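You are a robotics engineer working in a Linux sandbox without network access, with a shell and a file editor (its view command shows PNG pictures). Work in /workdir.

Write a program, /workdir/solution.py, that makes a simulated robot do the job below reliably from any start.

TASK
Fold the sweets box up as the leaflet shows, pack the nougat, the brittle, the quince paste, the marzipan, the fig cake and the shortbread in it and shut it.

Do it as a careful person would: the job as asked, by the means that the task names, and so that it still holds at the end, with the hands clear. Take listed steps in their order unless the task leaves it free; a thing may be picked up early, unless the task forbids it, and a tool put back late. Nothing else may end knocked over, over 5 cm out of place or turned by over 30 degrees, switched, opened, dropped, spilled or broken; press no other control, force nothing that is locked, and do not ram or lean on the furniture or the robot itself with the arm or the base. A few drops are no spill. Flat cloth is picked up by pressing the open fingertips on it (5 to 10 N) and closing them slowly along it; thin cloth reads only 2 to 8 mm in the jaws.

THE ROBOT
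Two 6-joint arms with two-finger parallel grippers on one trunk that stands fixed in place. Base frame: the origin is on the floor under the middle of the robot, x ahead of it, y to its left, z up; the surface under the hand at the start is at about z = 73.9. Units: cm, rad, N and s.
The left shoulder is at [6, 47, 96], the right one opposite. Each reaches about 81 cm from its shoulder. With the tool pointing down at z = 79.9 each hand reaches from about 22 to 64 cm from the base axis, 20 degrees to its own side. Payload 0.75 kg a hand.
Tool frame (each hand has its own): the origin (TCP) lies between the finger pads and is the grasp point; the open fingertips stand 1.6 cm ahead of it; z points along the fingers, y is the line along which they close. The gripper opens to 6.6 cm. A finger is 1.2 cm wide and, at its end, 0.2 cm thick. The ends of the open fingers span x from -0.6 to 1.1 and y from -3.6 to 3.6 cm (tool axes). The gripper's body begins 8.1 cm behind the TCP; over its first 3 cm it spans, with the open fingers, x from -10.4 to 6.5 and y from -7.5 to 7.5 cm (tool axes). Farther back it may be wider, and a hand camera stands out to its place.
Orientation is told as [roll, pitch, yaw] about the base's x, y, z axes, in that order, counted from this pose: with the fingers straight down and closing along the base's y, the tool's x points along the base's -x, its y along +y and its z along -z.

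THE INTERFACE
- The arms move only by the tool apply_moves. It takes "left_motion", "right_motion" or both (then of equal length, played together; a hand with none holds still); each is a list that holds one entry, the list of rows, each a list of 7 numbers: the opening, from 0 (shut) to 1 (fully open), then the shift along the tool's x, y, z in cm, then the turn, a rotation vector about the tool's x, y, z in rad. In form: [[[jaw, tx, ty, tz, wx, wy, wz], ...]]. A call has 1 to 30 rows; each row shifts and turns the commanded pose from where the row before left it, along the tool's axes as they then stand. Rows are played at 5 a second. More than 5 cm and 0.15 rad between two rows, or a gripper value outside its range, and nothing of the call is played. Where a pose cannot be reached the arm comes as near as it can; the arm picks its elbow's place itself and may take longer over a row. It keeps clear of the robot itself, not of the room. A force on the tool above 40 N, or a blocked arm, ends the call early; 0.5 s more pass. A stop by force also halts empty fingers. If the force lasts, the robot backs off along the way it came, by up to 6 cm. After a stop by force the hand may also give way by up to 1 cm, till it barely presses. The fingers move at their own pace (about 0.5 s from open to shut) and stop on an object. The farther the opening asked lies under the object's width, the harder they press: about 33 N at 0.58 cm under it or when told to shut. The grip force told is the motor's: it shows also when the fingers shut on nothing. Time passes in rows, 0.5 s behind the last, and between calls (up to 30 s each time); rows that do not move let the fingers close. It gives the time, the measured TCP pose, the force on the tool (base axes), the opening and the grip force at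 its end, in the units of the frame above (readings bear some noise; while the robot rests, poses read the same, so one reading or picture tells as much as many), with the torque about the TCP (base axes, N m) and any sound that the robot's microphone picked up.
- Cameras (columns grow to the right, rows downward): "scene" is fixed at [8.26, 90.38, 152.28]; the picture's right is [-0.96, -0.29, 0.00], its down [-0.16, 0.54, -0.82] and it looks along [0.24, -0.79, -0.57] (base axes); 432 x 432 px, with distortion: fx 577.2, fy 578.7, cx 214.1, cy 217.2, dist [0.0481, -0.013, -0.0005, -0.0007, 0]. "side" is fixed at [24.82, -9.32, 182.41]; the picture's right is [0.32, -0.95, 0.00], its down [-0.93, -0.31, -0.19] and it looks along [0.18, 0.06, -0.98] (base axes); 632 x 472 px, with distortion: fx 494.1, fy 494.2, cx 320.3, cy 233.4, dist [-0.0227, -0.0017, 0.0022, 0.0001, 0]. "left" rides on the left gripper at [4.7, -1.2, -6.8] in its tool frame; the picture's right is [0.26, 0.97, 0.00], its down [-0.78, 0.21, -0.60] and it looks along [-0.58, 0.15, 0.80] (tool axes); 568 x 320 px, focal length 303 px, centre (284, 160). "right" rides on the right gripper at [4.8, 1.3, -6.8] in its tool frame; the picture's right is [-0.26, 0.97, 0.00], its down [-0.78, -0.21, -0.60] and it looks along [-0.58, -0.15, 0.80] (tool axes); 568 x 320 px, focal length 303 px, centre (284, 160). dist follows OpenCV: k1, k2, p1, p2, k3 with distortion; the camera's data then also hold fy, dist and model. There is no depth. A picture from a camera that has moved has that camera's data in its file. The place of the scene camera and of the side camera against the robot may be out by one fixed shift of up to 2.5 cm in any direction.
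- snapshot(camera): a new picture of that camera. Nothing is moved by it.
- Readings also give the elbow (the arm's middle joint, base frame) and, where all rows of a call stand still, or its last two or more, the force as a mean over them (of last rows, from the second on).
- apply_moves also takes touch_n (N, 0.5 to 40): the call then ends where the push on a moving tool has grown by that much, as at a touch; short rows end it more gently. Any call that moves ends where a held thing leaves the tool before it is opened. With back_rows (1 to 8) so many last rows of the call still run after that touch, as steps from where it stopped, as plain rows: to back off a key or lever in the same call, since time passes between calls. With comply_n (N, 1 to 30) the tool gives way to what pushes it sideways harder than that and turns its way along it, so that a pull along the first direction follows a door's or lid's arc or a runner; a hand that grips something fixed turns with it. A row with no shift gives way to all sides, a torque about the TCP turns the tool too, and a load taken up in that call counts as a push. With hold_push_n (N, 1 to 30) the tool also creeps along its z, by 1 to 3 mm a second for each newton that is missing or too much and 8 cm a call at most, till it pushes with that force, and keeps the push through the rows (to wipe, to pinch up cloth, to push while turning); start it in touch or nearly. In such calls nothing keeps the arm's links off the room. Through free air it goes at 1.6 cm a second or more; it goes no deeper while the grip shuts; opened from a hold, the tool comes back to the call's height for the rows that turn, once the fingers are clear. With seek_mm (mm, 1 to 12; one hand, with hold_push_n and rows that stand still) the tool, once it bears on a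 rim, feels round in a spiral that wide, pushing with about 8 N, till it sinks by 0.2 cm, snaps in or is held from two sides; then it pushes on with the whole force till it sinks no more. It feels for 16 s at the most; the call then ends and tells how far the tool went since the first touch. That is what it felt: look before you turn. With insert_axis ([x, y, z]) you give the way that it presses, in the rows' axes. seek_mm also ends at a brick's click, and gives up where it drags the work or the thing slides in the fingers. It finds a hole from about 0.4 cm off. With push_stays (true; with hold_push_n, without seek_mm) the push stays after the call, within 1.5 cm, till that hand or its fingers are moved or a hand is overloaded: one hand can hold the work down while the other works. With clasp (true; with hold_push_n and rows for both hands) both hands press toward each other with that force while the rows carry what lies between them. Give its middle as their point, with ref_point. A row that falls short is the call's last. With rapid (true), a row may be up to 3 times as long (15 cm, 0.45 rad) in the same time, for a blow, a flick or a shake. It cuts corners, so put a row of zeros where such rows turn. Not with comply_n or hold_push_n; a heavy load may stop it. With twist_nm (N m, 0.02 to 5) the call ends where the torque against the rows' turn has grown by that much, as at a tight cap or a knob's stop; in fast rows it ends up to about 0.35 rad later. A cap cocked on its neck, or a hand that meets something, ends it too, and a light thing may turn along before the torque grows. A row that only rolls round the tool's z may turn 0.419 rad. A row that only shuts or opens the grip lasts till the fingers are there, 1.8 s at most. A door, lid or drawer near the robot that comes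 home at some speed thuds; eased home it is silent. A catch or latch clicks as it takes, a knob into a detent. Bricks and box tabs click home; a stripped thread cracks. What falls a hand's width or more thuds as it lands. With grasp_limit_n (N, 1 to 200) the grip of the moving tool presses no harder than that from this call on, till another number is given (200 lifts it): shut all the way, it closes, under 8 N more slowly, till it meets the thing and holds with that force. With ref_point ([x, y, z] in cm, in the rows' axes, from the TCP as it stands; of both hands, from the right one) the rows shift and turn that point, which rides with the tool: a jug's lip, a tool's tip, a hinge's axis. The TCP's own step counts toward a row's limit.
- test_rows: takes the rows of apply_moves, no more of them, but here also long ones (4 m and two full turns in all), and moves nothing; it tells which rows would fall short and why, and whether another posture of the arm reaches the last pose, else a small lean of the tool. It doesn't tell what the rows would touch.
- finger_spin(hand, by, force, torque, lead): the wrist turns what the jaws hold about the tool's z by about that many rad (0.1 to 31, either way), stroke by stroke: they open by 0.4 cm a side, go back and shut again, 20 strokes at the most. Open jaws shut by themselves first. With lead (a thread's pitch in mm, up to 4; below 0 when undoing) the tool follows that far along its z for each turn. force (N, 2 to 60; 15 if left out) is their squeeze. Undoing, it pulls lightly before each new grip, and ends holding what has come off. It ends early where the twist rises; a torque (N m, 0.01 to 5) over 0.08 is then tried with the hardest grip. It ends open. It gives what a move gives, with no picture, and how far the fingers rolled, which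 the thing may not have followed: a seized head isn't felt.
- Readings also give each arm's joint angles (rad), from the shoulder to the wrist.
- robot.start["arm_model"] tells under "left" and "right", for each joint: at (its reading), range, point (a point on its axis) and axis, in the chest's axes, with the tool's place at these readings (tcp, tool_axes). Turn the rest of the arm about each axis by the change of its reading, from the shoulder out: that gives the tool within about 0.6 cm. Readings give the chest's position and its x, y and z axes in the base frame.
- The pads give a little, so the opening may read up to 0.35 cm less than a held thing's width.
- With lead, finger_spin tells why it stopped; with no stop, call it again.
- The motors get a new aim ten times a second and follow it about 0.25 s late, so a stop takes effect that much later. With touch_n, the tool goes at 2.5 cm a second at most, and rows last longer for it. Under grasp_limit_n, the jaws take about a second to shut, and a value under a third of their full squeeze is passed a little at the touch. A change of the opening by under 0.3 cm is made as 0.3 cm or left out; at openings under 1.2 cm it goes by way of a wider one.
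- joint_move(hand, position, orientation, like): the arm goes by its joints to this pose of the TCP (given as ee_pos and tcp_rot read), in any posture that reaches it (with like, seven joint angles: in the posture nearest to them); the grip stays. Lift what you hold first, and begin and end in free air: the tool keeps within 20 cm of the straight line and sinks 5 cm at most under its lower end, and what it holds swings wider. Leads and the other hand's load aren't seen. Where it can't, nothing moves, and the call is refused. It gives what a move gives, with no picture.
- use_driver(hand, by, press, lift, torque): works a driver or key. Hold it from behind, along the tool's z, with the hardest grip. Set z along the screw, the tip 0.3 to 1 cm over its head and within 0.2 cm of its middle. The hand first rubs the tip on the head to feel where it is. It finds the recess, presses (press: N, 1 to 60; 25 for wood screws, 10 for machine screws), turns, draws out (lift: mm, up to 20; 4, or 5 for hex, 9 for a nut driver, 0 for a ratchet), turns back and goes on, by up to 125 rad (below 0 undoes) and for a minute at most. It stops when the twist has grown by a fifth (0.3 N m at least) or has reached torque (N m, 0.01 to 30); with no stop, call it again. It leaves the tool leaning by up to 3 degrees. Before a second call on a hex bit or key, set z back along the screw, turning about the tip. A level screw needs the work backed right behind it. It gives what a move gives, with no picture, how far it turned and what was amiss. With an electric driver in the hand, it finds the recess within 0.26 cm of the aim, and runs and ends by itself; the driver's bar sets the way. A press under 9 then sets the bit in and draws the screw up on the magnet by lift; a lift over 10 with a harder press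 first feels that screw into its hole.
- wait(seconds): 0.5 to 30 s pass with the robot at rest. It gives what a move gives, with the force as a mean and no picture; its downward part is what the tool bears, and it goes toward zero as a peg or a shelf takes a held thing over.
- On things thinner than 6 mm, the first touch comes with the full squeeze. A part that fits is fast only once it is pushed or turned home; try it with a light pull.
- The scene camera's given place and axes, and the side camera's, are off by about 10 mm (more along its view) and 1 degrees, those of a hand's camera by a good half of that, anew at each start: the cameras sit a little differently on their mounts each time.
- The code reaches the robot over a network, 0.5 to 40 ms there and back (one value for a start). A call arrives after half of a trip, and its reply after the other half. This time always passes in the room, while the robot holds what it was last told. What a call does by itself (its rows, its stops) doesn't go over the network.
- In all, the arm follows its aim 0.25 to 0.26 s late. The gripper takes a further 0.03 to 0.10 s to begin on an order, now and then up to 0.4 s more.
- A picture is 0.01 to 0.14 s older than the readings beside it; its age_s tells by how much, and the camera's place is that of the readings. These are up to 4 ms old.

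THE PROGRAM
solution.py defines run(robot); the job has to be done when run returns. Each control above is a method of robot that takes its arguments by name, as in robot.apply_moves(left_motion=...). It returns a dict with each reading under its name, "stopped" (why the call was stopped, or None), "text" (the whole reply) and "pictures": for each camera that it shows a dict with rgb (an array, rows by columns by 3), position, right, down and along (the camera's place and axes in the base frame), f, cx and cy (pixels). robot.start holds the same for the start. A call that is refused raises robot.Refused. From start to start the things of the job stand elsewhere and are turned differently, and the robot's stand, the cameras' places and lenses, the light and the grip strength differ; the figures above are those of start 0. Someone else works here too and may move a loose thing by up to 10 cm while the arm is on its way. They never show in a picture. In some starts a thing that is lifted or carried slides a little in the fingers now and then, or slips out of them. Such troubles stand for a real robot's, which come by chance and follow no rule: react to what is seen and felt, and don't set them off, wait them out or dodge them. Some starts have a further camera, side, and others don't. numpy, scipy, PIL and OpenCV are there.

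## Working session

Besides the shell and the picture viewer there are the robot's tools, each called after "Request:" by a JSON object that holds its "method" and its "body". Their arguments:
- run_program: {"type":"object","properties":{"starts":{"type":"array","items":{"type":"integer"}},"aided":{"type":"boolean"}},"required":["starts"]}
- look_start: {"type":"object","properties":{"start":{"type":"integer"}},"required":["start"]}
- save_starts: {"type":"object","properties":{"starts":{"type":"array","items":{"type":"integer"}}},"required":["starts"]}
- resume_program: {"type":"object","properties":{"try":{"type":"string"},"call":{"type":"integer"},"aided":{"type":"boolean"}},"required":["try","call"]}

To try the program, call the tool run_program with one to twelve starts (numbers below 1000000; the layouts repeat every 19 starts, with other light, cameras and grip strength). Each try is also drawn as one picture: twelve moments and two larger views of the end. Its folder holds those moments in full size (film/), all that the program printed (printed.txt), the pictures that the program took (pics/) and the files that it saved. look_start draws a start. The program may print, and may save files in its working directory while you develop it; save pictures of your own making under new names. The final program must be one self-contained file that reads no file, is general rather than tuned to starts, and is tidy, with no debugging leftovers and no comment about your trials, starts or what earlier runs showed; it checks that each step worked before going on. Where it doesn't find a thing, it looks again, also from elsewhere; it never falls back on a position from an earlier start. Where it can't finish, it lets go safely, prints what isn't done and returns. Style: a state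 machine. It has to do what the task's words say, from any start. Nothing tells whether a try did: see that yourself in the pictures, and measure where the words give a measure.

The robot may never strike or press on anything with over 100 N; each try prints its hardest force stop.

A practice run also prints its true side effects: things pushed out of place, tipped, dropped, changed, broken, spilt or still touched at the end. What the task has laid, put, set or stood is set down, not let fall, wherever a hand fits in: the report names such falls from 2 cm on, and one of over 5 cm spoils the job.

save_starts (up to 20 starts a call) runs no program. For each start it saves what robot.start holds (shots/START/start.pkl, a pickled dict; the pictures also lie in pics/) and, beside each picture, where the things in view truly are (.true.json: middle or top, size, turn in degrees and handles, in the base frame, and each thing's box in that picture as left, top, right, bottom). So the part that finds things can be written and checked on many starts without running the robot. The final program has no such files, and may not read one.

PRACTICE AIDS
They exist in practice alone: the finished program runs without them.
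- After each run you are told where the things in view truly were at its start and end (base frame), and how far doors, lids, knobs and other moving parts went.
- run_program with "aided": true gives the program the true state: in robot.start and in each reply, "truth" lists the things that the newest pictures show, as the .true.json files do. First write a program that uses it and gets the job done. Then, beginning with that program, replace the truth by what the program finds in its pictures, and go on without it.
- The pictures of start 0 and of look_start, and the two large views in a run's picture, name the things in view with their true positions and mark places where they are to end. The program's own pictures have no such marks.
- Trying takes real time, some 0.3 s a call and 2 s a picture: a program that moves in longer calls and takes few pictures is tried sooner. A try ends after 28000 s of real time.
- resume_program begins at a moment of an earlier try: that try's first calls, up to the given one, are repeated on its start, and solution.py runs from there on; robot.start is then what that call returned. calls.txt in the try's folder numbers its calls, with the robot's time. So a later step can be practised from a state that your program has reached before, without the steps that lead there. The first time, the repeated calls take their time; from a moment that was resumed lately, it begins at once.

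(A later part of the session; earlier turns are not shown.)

```bash
cd /workdir && ls dev runs | tail -120
```

```text
dev:
__pycache__
armerr.py
armerr2.py
blankfit.py
camlib.py
core0.py
core1.py
fake.py
fingerfit.py
ident.py
job.py
job_old.py
last.sh
layouts.py
lid.py
m.py
mounts.pkl
probe.py
servo.py
sheet.py
show.py
steps.py
stub.py
trueposes.pkl

runs:
002_start0
003_start17
004_start17
005_start1
005_start14
005_start17
006_start17
007_start17
008_start17
009_start17
010_start17
011_start17
012_start17
013_start17
014_start17
015_start17
016_start17
017_start17
018_start17
019_start17
020_start17
021_start17
022_start17
023_start17
024_start17
025_start17
026_start17
027_start17
028_start17
029_start14
029_start17
030_start14
030_start17
031_start14
031_start17
032_start14
032_start17
033_start14
033_start17
034_start14
034_start17
035_start14
036_start14
036_start17
037_start17
038_start17
039_start17
040_start17
041_start17
042_start17
043_start17
044_start17
045_start17
046_start17
047_start17
048_start17
049_start17
050_start17
051_start17
052_start14
052_start17
053_start17
054_start17
055_start17
056_start17
057_start17
058_start17
059_start17
060_start17
061_start17
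062_start17
063_start17
064_start17
065_start17
066_start17
067_start17
068_start17
069_start17
070_start17
071_start17
072_start17
073_start17
```

```bash
cd /workdir && cat dev/m.py
```

```text
import numpy as np, pickle, builtins
from scipy.spatial.transform import Rotation as Rot
np.set_printoptions(precision=2,suppress=True,linewidth=200,legacy='1.25')
A=np.array; rad=np.radians; deg=np.degrees; norm=np.linalg.norm
R0=np.diag([-1.,1,-1]); UP=A([0,0,1.]); TZ=73.9; IDX=[0,1,3,4,5,6]
TIP=A([0.33,0,1.51]); BAND=rad([.05,.65,.35,.22,.22,.25]); STIFF=A([50,300,250,9,40,10.])
CAL={17:dict(right=[.44,.01,.09,-.68,-.43,1.92],left=[-1.11,1.33,-1.95,-.05,3.81,0]),14:dict(right=[.8,-.36,.89,-1.07,-1.79,-.52],left=[1.55,.72,-.93,-3.84,-.06,1.49])}
def dbg(*a):
    with open('dbg.txt','a') as f: print(*a,file=f)
def Rof(rpy): return Rot.from_euler('xyz',rpy).as_matrix()@R0
def rv(w):
    t=np.sqrt(w[0]**2+w[1]**2+w[2]**2)
    if t<1e-12: return np.eye(3)
    x,y,z=w[0]/t,w[1]/t,w[2]/t; K=A([[0,-z,y],[z,0,-x],[-y,x,0]]); return np.eye(3)+np.sin(t)*K+(1-np.cos(t))*K@K
def lg(R): return Rot.from_matrix(R).as_rotvec()
def unit(v): v=A(v,float); return v/norm(v)
def frame(z,y):
    z=unit(z); y=A(y,float); y=unit(y-z*(y@z)); return np.column_stack([np.cross(y,z),y,z])
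def Rz(a): return rv([0,0,a])
def lean(d,t,y): return frame(unit(d)*np.sin(rad(t))-UP*np.cos(rad(t)),y)
def cs(a): return np.cos(rad(a)),np.sin(rad(a))
class Unreach(Exception): pass
class Arm:
    def __init__(s,m,chest=(0,0,96)):
        s.q0=A(m['at'])[IDX]; s.pt=A(m['point'])[IDX]+chest; s.ax=A([unit(a) for a in A(m['axis'])[IDX]]); s.rng=A(m['range'])[IDX]
        s.p0=A(m['tcp'])+chest; U,_,V=np.linalg.svd(A(m['tool_axes']).T); s.R0=U@V
    def fk(s,q):
        R=np.eye(3); t=np.zeros(3); ax=[]; pt=[]
        for a,p,d in zip(s.ax,s.pt,q-s.q0):
            ax.append(R@a); pt.append(R@p+t); Q=rv(a*d); t=t+R@(p-Q@p); R=R@Q
        p=R@s.p0+t; ax=A(ax); pt=A(pt)
        return p,R@s.R0,np.vstack([np.cross(ax,p-pt).T,ax.T])
    def ik(s,p,R,q,calm=0):
        q=A(q,float); W=A([3,3,3,20,20,20]); q3=q[3]; D=np.diag([0,0,0,calm,0,0])
        for i in range(30):
            a,Q,J=s.fk(q); e=np.r_[p-a,lg(R@Q.T)]*W; J=J*W[:,None]
            d=np.linalg.solve(J.T@J+0.3*np.eye(6)+D,J.T@e+D[3]*(q3-q[3]))
            n=np.clip(q+d*min(1,0.5/(np.abs(d).max()+1e-9)),s.rng[:,0],s.rng[:,1]); d=n-q; q=n
            if np.abs(d).max()<3e-5: break
        return q,norm(e[:3])/3+max(0,norm(e[3:])-(1.5 if abs(q[4])<.4 else .3)*(calm>0))
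class Hand:
    def __init__(s,bot,name,off):
        s.bot=bot; s.h=name; s.arm=Arm(bot.model[name]); s.off=rad(off); s.jaw=min(6.6,bot.last[name+'_opening']); s.anchor()
    def q(s):
        r=s.bot.last; return s.arm.ik(A(r[s.h+'_ee_pos']),Rof(r[s.h+'_tcp_rot']),A(r[s.h+'_joint angles'])[IDX])[0]
    def at(s,q): p,R,_=s.arm.fk(q+s.off); return p+R@TIP,R
    def pose(s): return s.at(s.q())
    def force(s): return A(s.bot.last[s.h+'_force'])
    def torque(s): return A(s.bot.last[s.h+'_torque'])
    def opening(s): return s.bot.last[s.h+'_opening']
    def anchor(s):
        s.qd=s.q(); s.qc=s.qd.copy(); s.lag=np.zeros(6); s.bias=getattr(s,'bias',np.zeros(6)); s.p,s.R=s.at(s.qd); s.f=np.zeros(3); s.m=np.zeros(3)
    def solve(s,p,R,q,calm=5):
        q,e=s.arm.ik(p-R@TIP,R,q+s.off,calm); return q-s.off,e
    def posture(s,p,R):
        a=s.arm; d=p-21.6*R[:,2]-a.pt[1]; q=a.q0.copy(); q[:]=np.arctan2(d[1],d[0]),.4,1.3,0,0,0
        for i in range(20):
            t,Q,J=a.fk(q); J=(J[:3]+np.cross(J[3:].T,-20*Q[:,2]).T)[:,:3]; e=p-R@TIP-20*R[:,2]-(t-20*Q[:,2])
            dq=np.linalg.solve(J.T@J+4*np.eye(3),J.T@e); q[:3]=np.clip(q[:3]+np.clip(dq,-.4,.4),a.rng[:3,0],a.rng[:3,1])
        _,Q,J=a.fk(q); X,Y=J[3:,3],J[3:,4]; F=np.column_stack([X,Y,np.cross(X,Y)])
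        q[3:]=Rot.from_matrix(F.T@R@Q.T@F).as_euler('XYX')*[1,1,np.sign(X@J[3:,5])]
        return s.solve(A(p,float),R,q-s.off,0)
    def margin(s,way):
        p,R=way[0]['p'],way[0]['R']; q,e=s.posture(p,R); m=.5; spin=0
        for w in way:
            d=lg(R.T@w['R']); n=int(norm(d)/.25)+1
            for t in np.arange(1,n+1)/n:
                if e>.1: return -10-e
                q3=q[3]; q,e=s.solve(p+t*(w['p']-p),R@rv(t*d),q); spin+=abs(q[3]-q3); m=min(m,(q-s.arm.rng[:,0]).min(),(s.arm.rng[:,1]-q).min())
            p,R=w['p'],w['R']
        return m-.15*spin if e<.1 else -10-e
    def row(s,qc,big):
        a,Ra,_=s.arm.fk(s.qc); b,Rb,_=s.arm.fk(qc); s.qc=qc; d=Ra.T@(b-a); w=lg(Ra.T@Rb)
        n=int(max(1,np.ceil(norm(d)/4.9/big),np.ceil(norm(w)/0.149/big)))
        return [[float(x) for x in (np.clip(s.jaw/6.6,0,1),*(rv(-w*i/n)@d/n),*(w/n))] for i in range(n)]
    def plan(s,way,step=3,turn=0.14,big=1):
        rows=[]
        for w_ in way:
            p=A(w_.get('p',s.p),float); R=w_.get('R',s.R); f=A(w_.get('f',s.f),float); jaw=w_.get('jaw',s.jaw); w=lg(s.R.T@R); j0=s.jaw; m=A(w_.get('m',0*f if 'f' in w_ else s.m),float)
            n=int(max(w_.get('n',1),np.ceil(norm(p-s.p)/step-1e-6),np.ceil(norm(w)/turn-1e-6)))
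            for t in np.arange(1,n+1)/n:
                q,e=s.solve(s.p+t*(p-s.p),s.R@rv(w*t),s.qd)
                if e>0.1: raise Unreach(f'{s.h} {s.p+t*(p-s.p)} {e:.2f} {deg(q)}')
                s.lag=np.clip(s.lag+4*(q-s.qd),-BAND,BAND); s.qd=q; J=s.arm.fk(q)[2]; s.jaw=j0+t*(jaw-j0) if w_.get('ramp') else jaw
                F=s.f+t*(f-s.f); M=s.m+t*(m-s.m)+np.cross(s.R@rv(w*t)@TIP,F)/100
                rows+=s.row(q+s.lag+s.bias+w_.get('dq',0)+(J[:3].T@F/100+J[3:].T@M)/STIFF,big)
            s.p,s.R,s.f,s.m=p,R,f,m
        return rows
    def path(s,way,step=3,turn=0.14,tag='',**k):
        rows=s.plan(way,step,turn,3 if k.get('rapid') else 1)
        for i in range(0,len(rows),30):
            s.bot.last=r=s.bot.r.apply_moves(**{s.h+'_motion':[rows[i:i+30]]},**k)
            if r['stopped']: break
        s.report(tag)
        if r['stopped']: s.anchor()
        return r
    def report(s,tag):
        p,R=s.pose(); r=s.bot.last
        dbg(f"{r['time_s']:5.1f} {s.h[0]} {tag}",p.round(1),'e',(p-s.p).round(1),deg(lg(R@s.R.T)).round(1),'F',s.force().round(0),round(r[('left','right')[s.h=='left']+'_force'][2]),'j',s.opening(),r[s.h+'_finger_force'],*[l for l in r['text'].split('\n') if not l.startswith(('left','right','chest','time_s')) and 'so far' not in l])
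    def tau(s):
        J=s.arm.fk(s.q())[2]; return J[:3].T@s.force()/100+J[3:].T@s.torque()
    def joints(s,qs,tag='',**k):
        s.bot.last=r=s.bot.r.apply_moves(**{s.h+'_motion':[sum((s.row(q,1) for q in qs),[])]},**k); s.report(tag)
        if r['stopped']: s.anchor()
        return r
    def go(s,tag='',**w): return s.path([w],tag=tag)
    def trim(s,n=2,tol=0.1):
        for i in range(n):
            p,R=s.pose()
            if norm(p-s.p)<tol and norm(lg(R@s.R.T))<0.007: break
            if norm(p-s.p)>2.5: raise Unreach(f'{s.h} fell short {p} {s.p}')
            e=s.qd-s.q(); s.lag=np.where(np.abs(e)>0.001,np.sign(e)*BAND,s.lag); s.bias=np.clip(s.bias+0.8*e,-.04,.04); s.path([{}],tag='trim')
    def jump(s,p,R,**_):
        q,e=s.posture(p,R)
        if e>.1: raise Unreach(f'jump {s.h} {p} {e:.2f} {deg(q)}')
        s.lag=np.clip(4*(q-s.qd),-BAND,BAND); s.qc=q+s.bias+s.lag; a,Q,_=s.arm.fk(s.qc)
        s.bot.last=s.bot.r.joint_move(hand=s.h,position=[float(x) for x in a],orientation=[float(x) for x in Rot.from_matrix(Q@R0).as_euler('xyz')],like=[float(x) for x in np.insert(s.qc,2,0)])
        s.qd=q; s.p,s.R,s.f,s.m=A(p,float),R,np.zeros(3),np.zeros(3); s.report('jump')
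        if s.bot.last['stopped']: raise Unreach('jump stopped')
    def rise(s,z=10,**k):
        s.path([dict(p=s.p+max(0,TZ+z-s.p[2])*UP,f=0*UP,**k)],grasp_limit_n=200)
    def hover(s,w,jaw,z=10):
        if s.p[2]<TZ+z-1 or abs(jaw-s.jaw)>.1: s.rise(z,jaw=jaw)
        s.jump(w['p']*[1,1,0]+(TZ+z)*UP,w['R'])
PIV={'right side':(-10.15,-.15),'left side':(10.15,-.15),'front wall':(0,10.15),'back wall':(0,-10.15)}
class Bot:
    def __init__(s,robot,start):
        s.r=robot; s.last=robot.start; s.log=[]; s.truth={}
        s.model=pickle.load(open(f'/workdir/shots/{start}/start.pkl','rb'))['arm_model']
        s.L=Hand(s,'left',CAL[start]['left']); s.R=Hand(s,'right',CAL[start]['right'])
    def snap(s,c,tag=''):
        r=s.r.snapshot(camera=c); T={t['name'].replace('sweets box ',''):t for t in r.get('truth',[])}; s.truth.update(T); s.seen=T; s.when={**getattr(s,'when',{}),**{n:s.last['time_s'] for n in T}}
        s.log.append(dict(tag=tag,cam=c,pic=r['pictures'][c],read={k:v for k,v in s.last.items() if k not in('pictures','text')},truth=T))
        b=T.get('sweets box')
        if b:
            a=rad(b['yaw']-180); ax=[t['axis'] for n,t in T.items() if n in('front wall','wall top','inner wall')]
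            if 'lid' in T and abs(T['lid']['now'])<3 and abs(T.get('back wall',{}).get('now',0))<3: d=A(b['centre'])-T['lid']['centre']; a=np.arctan2(-d[0],d[1])
            s.B=Rz(a); s.c=A([*b['centre'][:2],TZ])
        dbg('     snap',len(s.log)-1,c,tag,s.state())
    def state(s):
        b=s.truth.get('sweets box',{}); return f"{b.get('centre')} {b.get('yaw')} {b.get('tilt')} "+' '.join(''.join(w[0] for w in n.split())+f"={t['now']:.0f}"+'?'*(s.when[n]<s.last['time_s']-.3) for n,t in s.truth.items() if abs(t.get('now',0))>0.7)
    def ang(s,name,cam='right'):
        for c in (cam,'scene','left'):
            s.snap(c,name)
            if name in s.seen: break
        return s.truth.get(name,{}).get('now')
    def both(s,wl,wr,tag='',**k):
        L,R=[],[]
        for a,b in zip(wl,wr):
            L+=s.L.plan([a]); R+=s.R.plan([b])
            for rows,h in ((L,s.L),(R,s.R)): rows+=[[h.jaw/6.6]+[0.]*6]*(max(len(L),len(R))-len(rows))
        for i in range(0,len(L),30):
            s.last=r=s.r.apply_moves(left_motion=[L[i:i+30]],right_motion=[R[i:i+30]],**k)
            if r['stopped']: break
        for h in (s.L,s.R):
            h.report(tag)
            if r['stopped']: h.anchor()
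        return r
    def W(s,u,v,z): return s.c+s.B@A([u,v,z])
    def save(s): pickle.dump(dict(snaps=s.log,model=s.model),open('log.pkl','wb'))
```

```bash
cd /workdir && cat dev/lid.py && cat solution.py
```

```text
from job import *
def front(b,h,u=0,z=2.2,sg=None):
    """pose of a face grip on the front wall for box pose (c,B), tray tipped by a about the back hinge"""
    def at(c,B,a=0,**k):
        Q=B@rv([rad(a),0,0]); return dict(p=c+B@[0,-10.15,.15]+Q@[u,20.0,z],R=frame(-Q[:,2],Q[:,1]*sg),**k)
    if sg is None:
        m=[]
        for sg in (1,-1): m.append(abs(h.posture(**at(b.c,b.B))[0][5]))
        sg=(1,-1)[int(np.argmin(m))]
    return at
def grab(b,h,at):
    w=at(b.c,b.B); h.hover(w,4,12); h.path([dict(p=w['p']+4.5*UP)]); h.trim(); h.path([dict(w,n=3),dict(jaw=0,n=3)],grasp_limit_n=200)
def slide(b,h,at,goal,yaw,up=.2):
    c0,y0=b.c.copy(),yawof(b.B); G=A([*goal,TZ]); p0=at(c0,b.B)['p']; p1=at(G,Rz(rad(yaw)))['p']; n=int(norm(p1-p0)/1.5+abs(yaw-y0)/4)+2; way=[]
    for t in np.arange(n+1)/n:
        B=Rz(rad(y0+t*(yaw-y0))); way.append(at(p0+t*(p1-p0)-at(O,B)['p']+up*UP,B))
    h.path(way+[at(G,Rz(rad(yaw)),n=2)]); b.c,b.B=G,Rz(rad(yaw))
def tip(b,goal,yaw,top=88,hold=3):
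    h=b.R; at=front(b,h,z=1.4); grab(b,h,at); c,B=b.c.copy(),b.B.copy(); U=B[:,0]
    h.path([at(c,B,a,f=-5*min(1,a/50)*UP,m=U*.3*min(1,a/20)) for a in np.linspace(5,top,14)]+[dict(n=5*hold)]); b.snap('scene'); print('tipped',h.opening(),h.force().round(),b.state())
    h.path([at(c,B,a,f=O) for a in np.linspace(top-6,0,13)]); b.c,b.B=c,B; slide(b,h,at,goal,yaw); release(b,h,4,12); b.snap('right'); b.snap('scene'); print('tip',b.state())
class Lid:
    def __init__(s,b,be,la=0):
        s.U,V=b.B[:,0],b.B[:,1]; d=lambda a:-V*cs(a)[0]+UP*cs(a)[1]; s.H=b.W(0,-10.15,.15)+4.9*d(be); s.e=d(be+la); s.n=d(be+la+90)
    def at(s,sd,a,r,t,tau=0,sg=1,**k):
        """sd=+-1 wing, 0 flap; r from its crease, t along it"""
        o,x,H=(sd*s.U,s.e,s.H+sd*9.7*s.U) if sd else (s.e,s.U,s.H+19.3*s.e)
        w=o*cs(a)[0]+s.n*cs(a)[1]; N=s.n*cs(a)[0]-o*cs(a)[1]
        return dict(p=H+t*x+r*w,R=frame(-w*cs(tau)[0]-x*cs(tau)[1],sg*N),**k)
    def axis(s,sd): return np.cross(sd*s.U if sd else s.e,s.n)
PART={-1:'right lid wing',1:'left lid wing',0:'lid flap'}
def lidnow(b): return b.truth.get('back wall',{}).get('now',0),b.truth.get('lid',{}).get('now',0)
def best(h,way):
    m=[h.margin(way(sg)) for sg in (1,-1)]; dbg('margins',m); return (1,-1)[int(np.argmax(m))]
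def reach(h,w,jaw,d=7):
    back=lambda x,**k:dict(p=w['p']-x*w['R'][:,2],R=w['R'],**k)
    h.path([dict(jaw=jaw)]); h.jump(**back(d+1.5)); h.path([back(d-1.5)]); h.trim(); h.path([back(0,n=3),dict(jaw=0,n=4)],grasp_limit_n=200)
def leave(h,jaw=3,d=6):
    for i in range(3):
        if not h.path([dict(jaw=jaw,n=3),dict(p=h.p-d*h.R[:,2],f=O)])['stopped']: break
def lift_part(b,sd,tau,top,t,r=1.2,be=None):
    h=b.R; L=Lid(b,*(be or lidnow(b))); out=[]; see=lambda g:out.append((g,h.opening(),b.ang(PART[sd])))
    way=lambda sg:[L.at(sd,a,r,t,tau,sg,m=L.axis(sd)*.4*min(1,a/60)) for a in np.linspace(0,top,12)]
    sg=best(h,way); reach(h,way(sg)[0],5); see('grip'); h.path(way(sg)[1:]+[dict(n=5)]); see('top')
    h.path([L.at(sd,a,r,t,tau,sg,f=O) for a in np.linspace(top-8,top*.55,6)]); leave(h); see('rest'); h.rise(24); print('lift',sd,*out,b.state())
def press_part(b,sd,a0,t,top=138,hold=6,r=3.0,be=None,end=25):
    h=b.R; be,la=be or lidnow(b); F=Lid(b,0); out=[]; see=lambda g:out.append((g,h.opening(),round(h.force()[2]),b.ang(PART[sd])))
    down=lambda sg:[Lid(b,be*(1-x),la*(1-x)).at(sd,a0+x*(90-a0),r,t,0,sg,f=-2*x*UP) for x in np.linspace(0,1,6)]
    over=lambda sg:[F.at(sd,a,r,t,0,sg,f=-(2+8*(a-90)/50)*UP,m=F.axis(sd)*.15) for a in np.linspace(97,top,6)]
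    sg=best(h,lambda sg:down(sg)+over(sg)); reach(h,down(sg)[0],3.5,5); see('grip'); h.path(down(sg)[1:]+over(sg)); see('over'); R=h.R
    h.path([dict(F.at(sd,a,r,t),R=R,f=-P*UP) for a,P in ((146,12),(154,15),(162,18),(168,20),(168,20))]); see('press')
    b.last=b.r.wait(seconds=hold); see('held')
    h.path([dict(F.at(sd,148,r,t),R=R,f=-6*UP,n=2)]+[F.at(sd,a,r,t,0,sg,f=O) for a in np.linspace(top-7,93,6)]+[Lid(b,x).at(sd,93,r,t,0,sg) for x in np.linspace(0,end,4)]); leave(h,2.5,5); see('rest'); h.rise(20); print('press',sd,*out,b.state())
def centre(G,yaw,u=0): return A(G)-(Rz(rad(yaw))@[u,9.85,0])[:2]
def sweep_at(b,psi,be=None,s=15,la0=10,**k):
    be=min(psi-la0,90) if be is None else be; L=Lid(b,be,psi-be); lam=np.interp(psi,[30,90,180],[78,72,20]); R=lean(b.B[:,1],lam,UP+b.B[:,1]*.01)
    return dict(p=L.H+s*L.e-.15*L.n,R=R if R[0,0]<0 else R@Rz(np.pi),**k)
def lstate(b,r=None):
    b.snap('scene'); b.snap('left'); t=b.truth
    print(*[f"{h.h[0]} {loc(b,h.pose()[0])} {h.force().round()}" for h in (b.L,b.R)],b.c[:2],*[''.join(w[0] for w in n.split())+f"={t[n]['now']:.0f}"+'?'*(b.when[n]<b.last['time_s']-.3) for n in ('back wall','lid','right lid wing','left lid wing','lid flap','wall top') if n in t],[s[:80] for s in sounds(r) if s] if r else '')
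def raise_lid(b,top=110):
    h=b.R; be,la=lidnow(b); p0=be+la; w=sweep_at(b,p0-9,la0=la); V=b.B[:,1]; h.rise(22,jaw=0)
    h.jump(w['p']-9*V+14*UP,w['R']); h.path([dict(p=w['p']-9*V+1*UP),w])
    lstate(b,h.path([sweep_at(b,a,la0=la) for a in np.linspace(p0,top,14)]))
def press_part(b,sd,a0,t,top=140,hold=6,r=2.6,end=0):
    h=b.R; F=Lid(b,0); out=[]; see=lambda g:out.append((g,h.opening(),round(h.force()[2]),round(h.pose()[0][2]-TZ,2),b.ang(PART[sd])))
    over=lambda sg:[F.at(sd,a,r,t,0,sg,f=-max(0,2+4*(a-100)/40)*UP,m=F.axis(sd)*.25*(a-a0)/(top-a0)) for a in np.linspace(a0,top,11)]
    sg=best(h,over); h.rise(11); reach(h,over(sg)[0],3.5,5); see('grip')
    if h.opening()<.1: raise Unreach('missed')
    h.path(over(sg)); see('over'); R=h.R
    h.path([dict(F.at(sd,a,r,t),R=R,f=-P*UP) for a,P in ((146,8),(154,10),(160,12),(163,12),(163,12))],grasp_limit_n=9); see("press"); P=12
    for i in range(2):
        if h.pose()[0][2]-TZ<.85 or h.force()[2]>24: break
        P+=6; h.path([dict(f=-P*UP,n=2)]); see('more')
    b.last=b.r.wait(seconds=hold); see('held')
    h.path([dict(F.at(sd,150,r,t),R=R,f=-6*UP,n=2)]+[F.at(sd,a,r,t,0,sg,f=O) for a in np.linspace(top-7,93,6)],grasp_limit_n=200); leave(h,2.5,5); b.snap('right'); h.rise(12); see('rest'); print('press',sd,*out)
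def lid_up(b,a0,top=88):
    h=b.R; way=lambda sg:[Lid(b,x).at(0,a0-(a0-62)*x/top,2.4,0,0,sg) for x in np.linspace(0,top,13)]
    sg=best(h,way); h.rise(11); reach(h,way(sg)[0],3.5,5); o=h.opening(); h.path(way(sg)+[dict(n=10)]); lstate(b)
    h.path([Lid(b,x).at(0,a0,2.4,0,0,sg) for x in (60,45,32)]); leave(h,3,5); h.rise(26); lstate(b)
def click(b,u=-1):
    h=b.L; V=b.B[:,1]; K=Blade(h,-V,56,0); t=b.W(u,8.7,5.25)
    h.path([dict(p=h.p+[0,4,4],jaw=0)]); h.path([K.at(t+2*UP)]); h.trim(); h.path([K.at(t,n=3),K.at(t,-4*UP,n=2)])
    for P in (12,19,25):
        r=h.path([K.at(t,-P*UP,n=3)]); lstate(b,r)
        if h.force()[2]>30: break
    h.path([K.at(t,n=3),K.at(t+2*UP+V),K.at(t+2*UP+4*V)])
def shut(b):
    L,R=b.L,b.R; V=b.B[:,1]; K=Blade(L,-V,45,0); L.path([K.at(b.W(0,12,3.8))]); L.trim(); L.path([K.at(b.W(0,10.3,3.8),n=3)]); p=110
    for psi in (125,140,155,165,172,180):
        lstate(b,R.path([sweep_at(b,a) for a in np.linspace(p,psi,4)[1:]])); p=psi
    for P in (6,14): lstate(b,R.path([dict(f=-P*UP,n=3)]))
    lstate(b,R.path([dict(f=O,n=2),dict(p=R.p+8*UP,n=6)])); L.path([dict(p=L.p+5*V+5*UP)]); b.last=b.r.wait(seconds=5); lstate(b,b.last)
import sys,time; sys.path.insert(0,'/workdir/dev')
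from lid import *
def run(robot):
    b=Bot(robot,17); L=b.L; R=b.R; G=(30.5,-5); L.jaw=0
    def look(): b.snap('scene'); b.snap('right')
    try:
        R.path([dict(p=R.p+[0,-3,12])]); look(); at=front(b,L,z=2)
        slide(b,L,at,centre(G,11),11); look()
        press_part(b,1,79,11,r=2.8,top=139)
        slide(b,L,at,centre(G,20),20); look()
        press_part(b,-1,79,11,r=2.8,top=139)
        slide(b,L,at,centre(G,14),14); look()
        lid_up(b,87); look()
        raise_lid(b)
        release(b,L,3,7.5); click(b); shut(b)
    except (Unreach,robot.Refused) as e: print('FAIL',e)
    finally: b.snap('scene'); b.snap('right'); print(b.state()); b.save()
```

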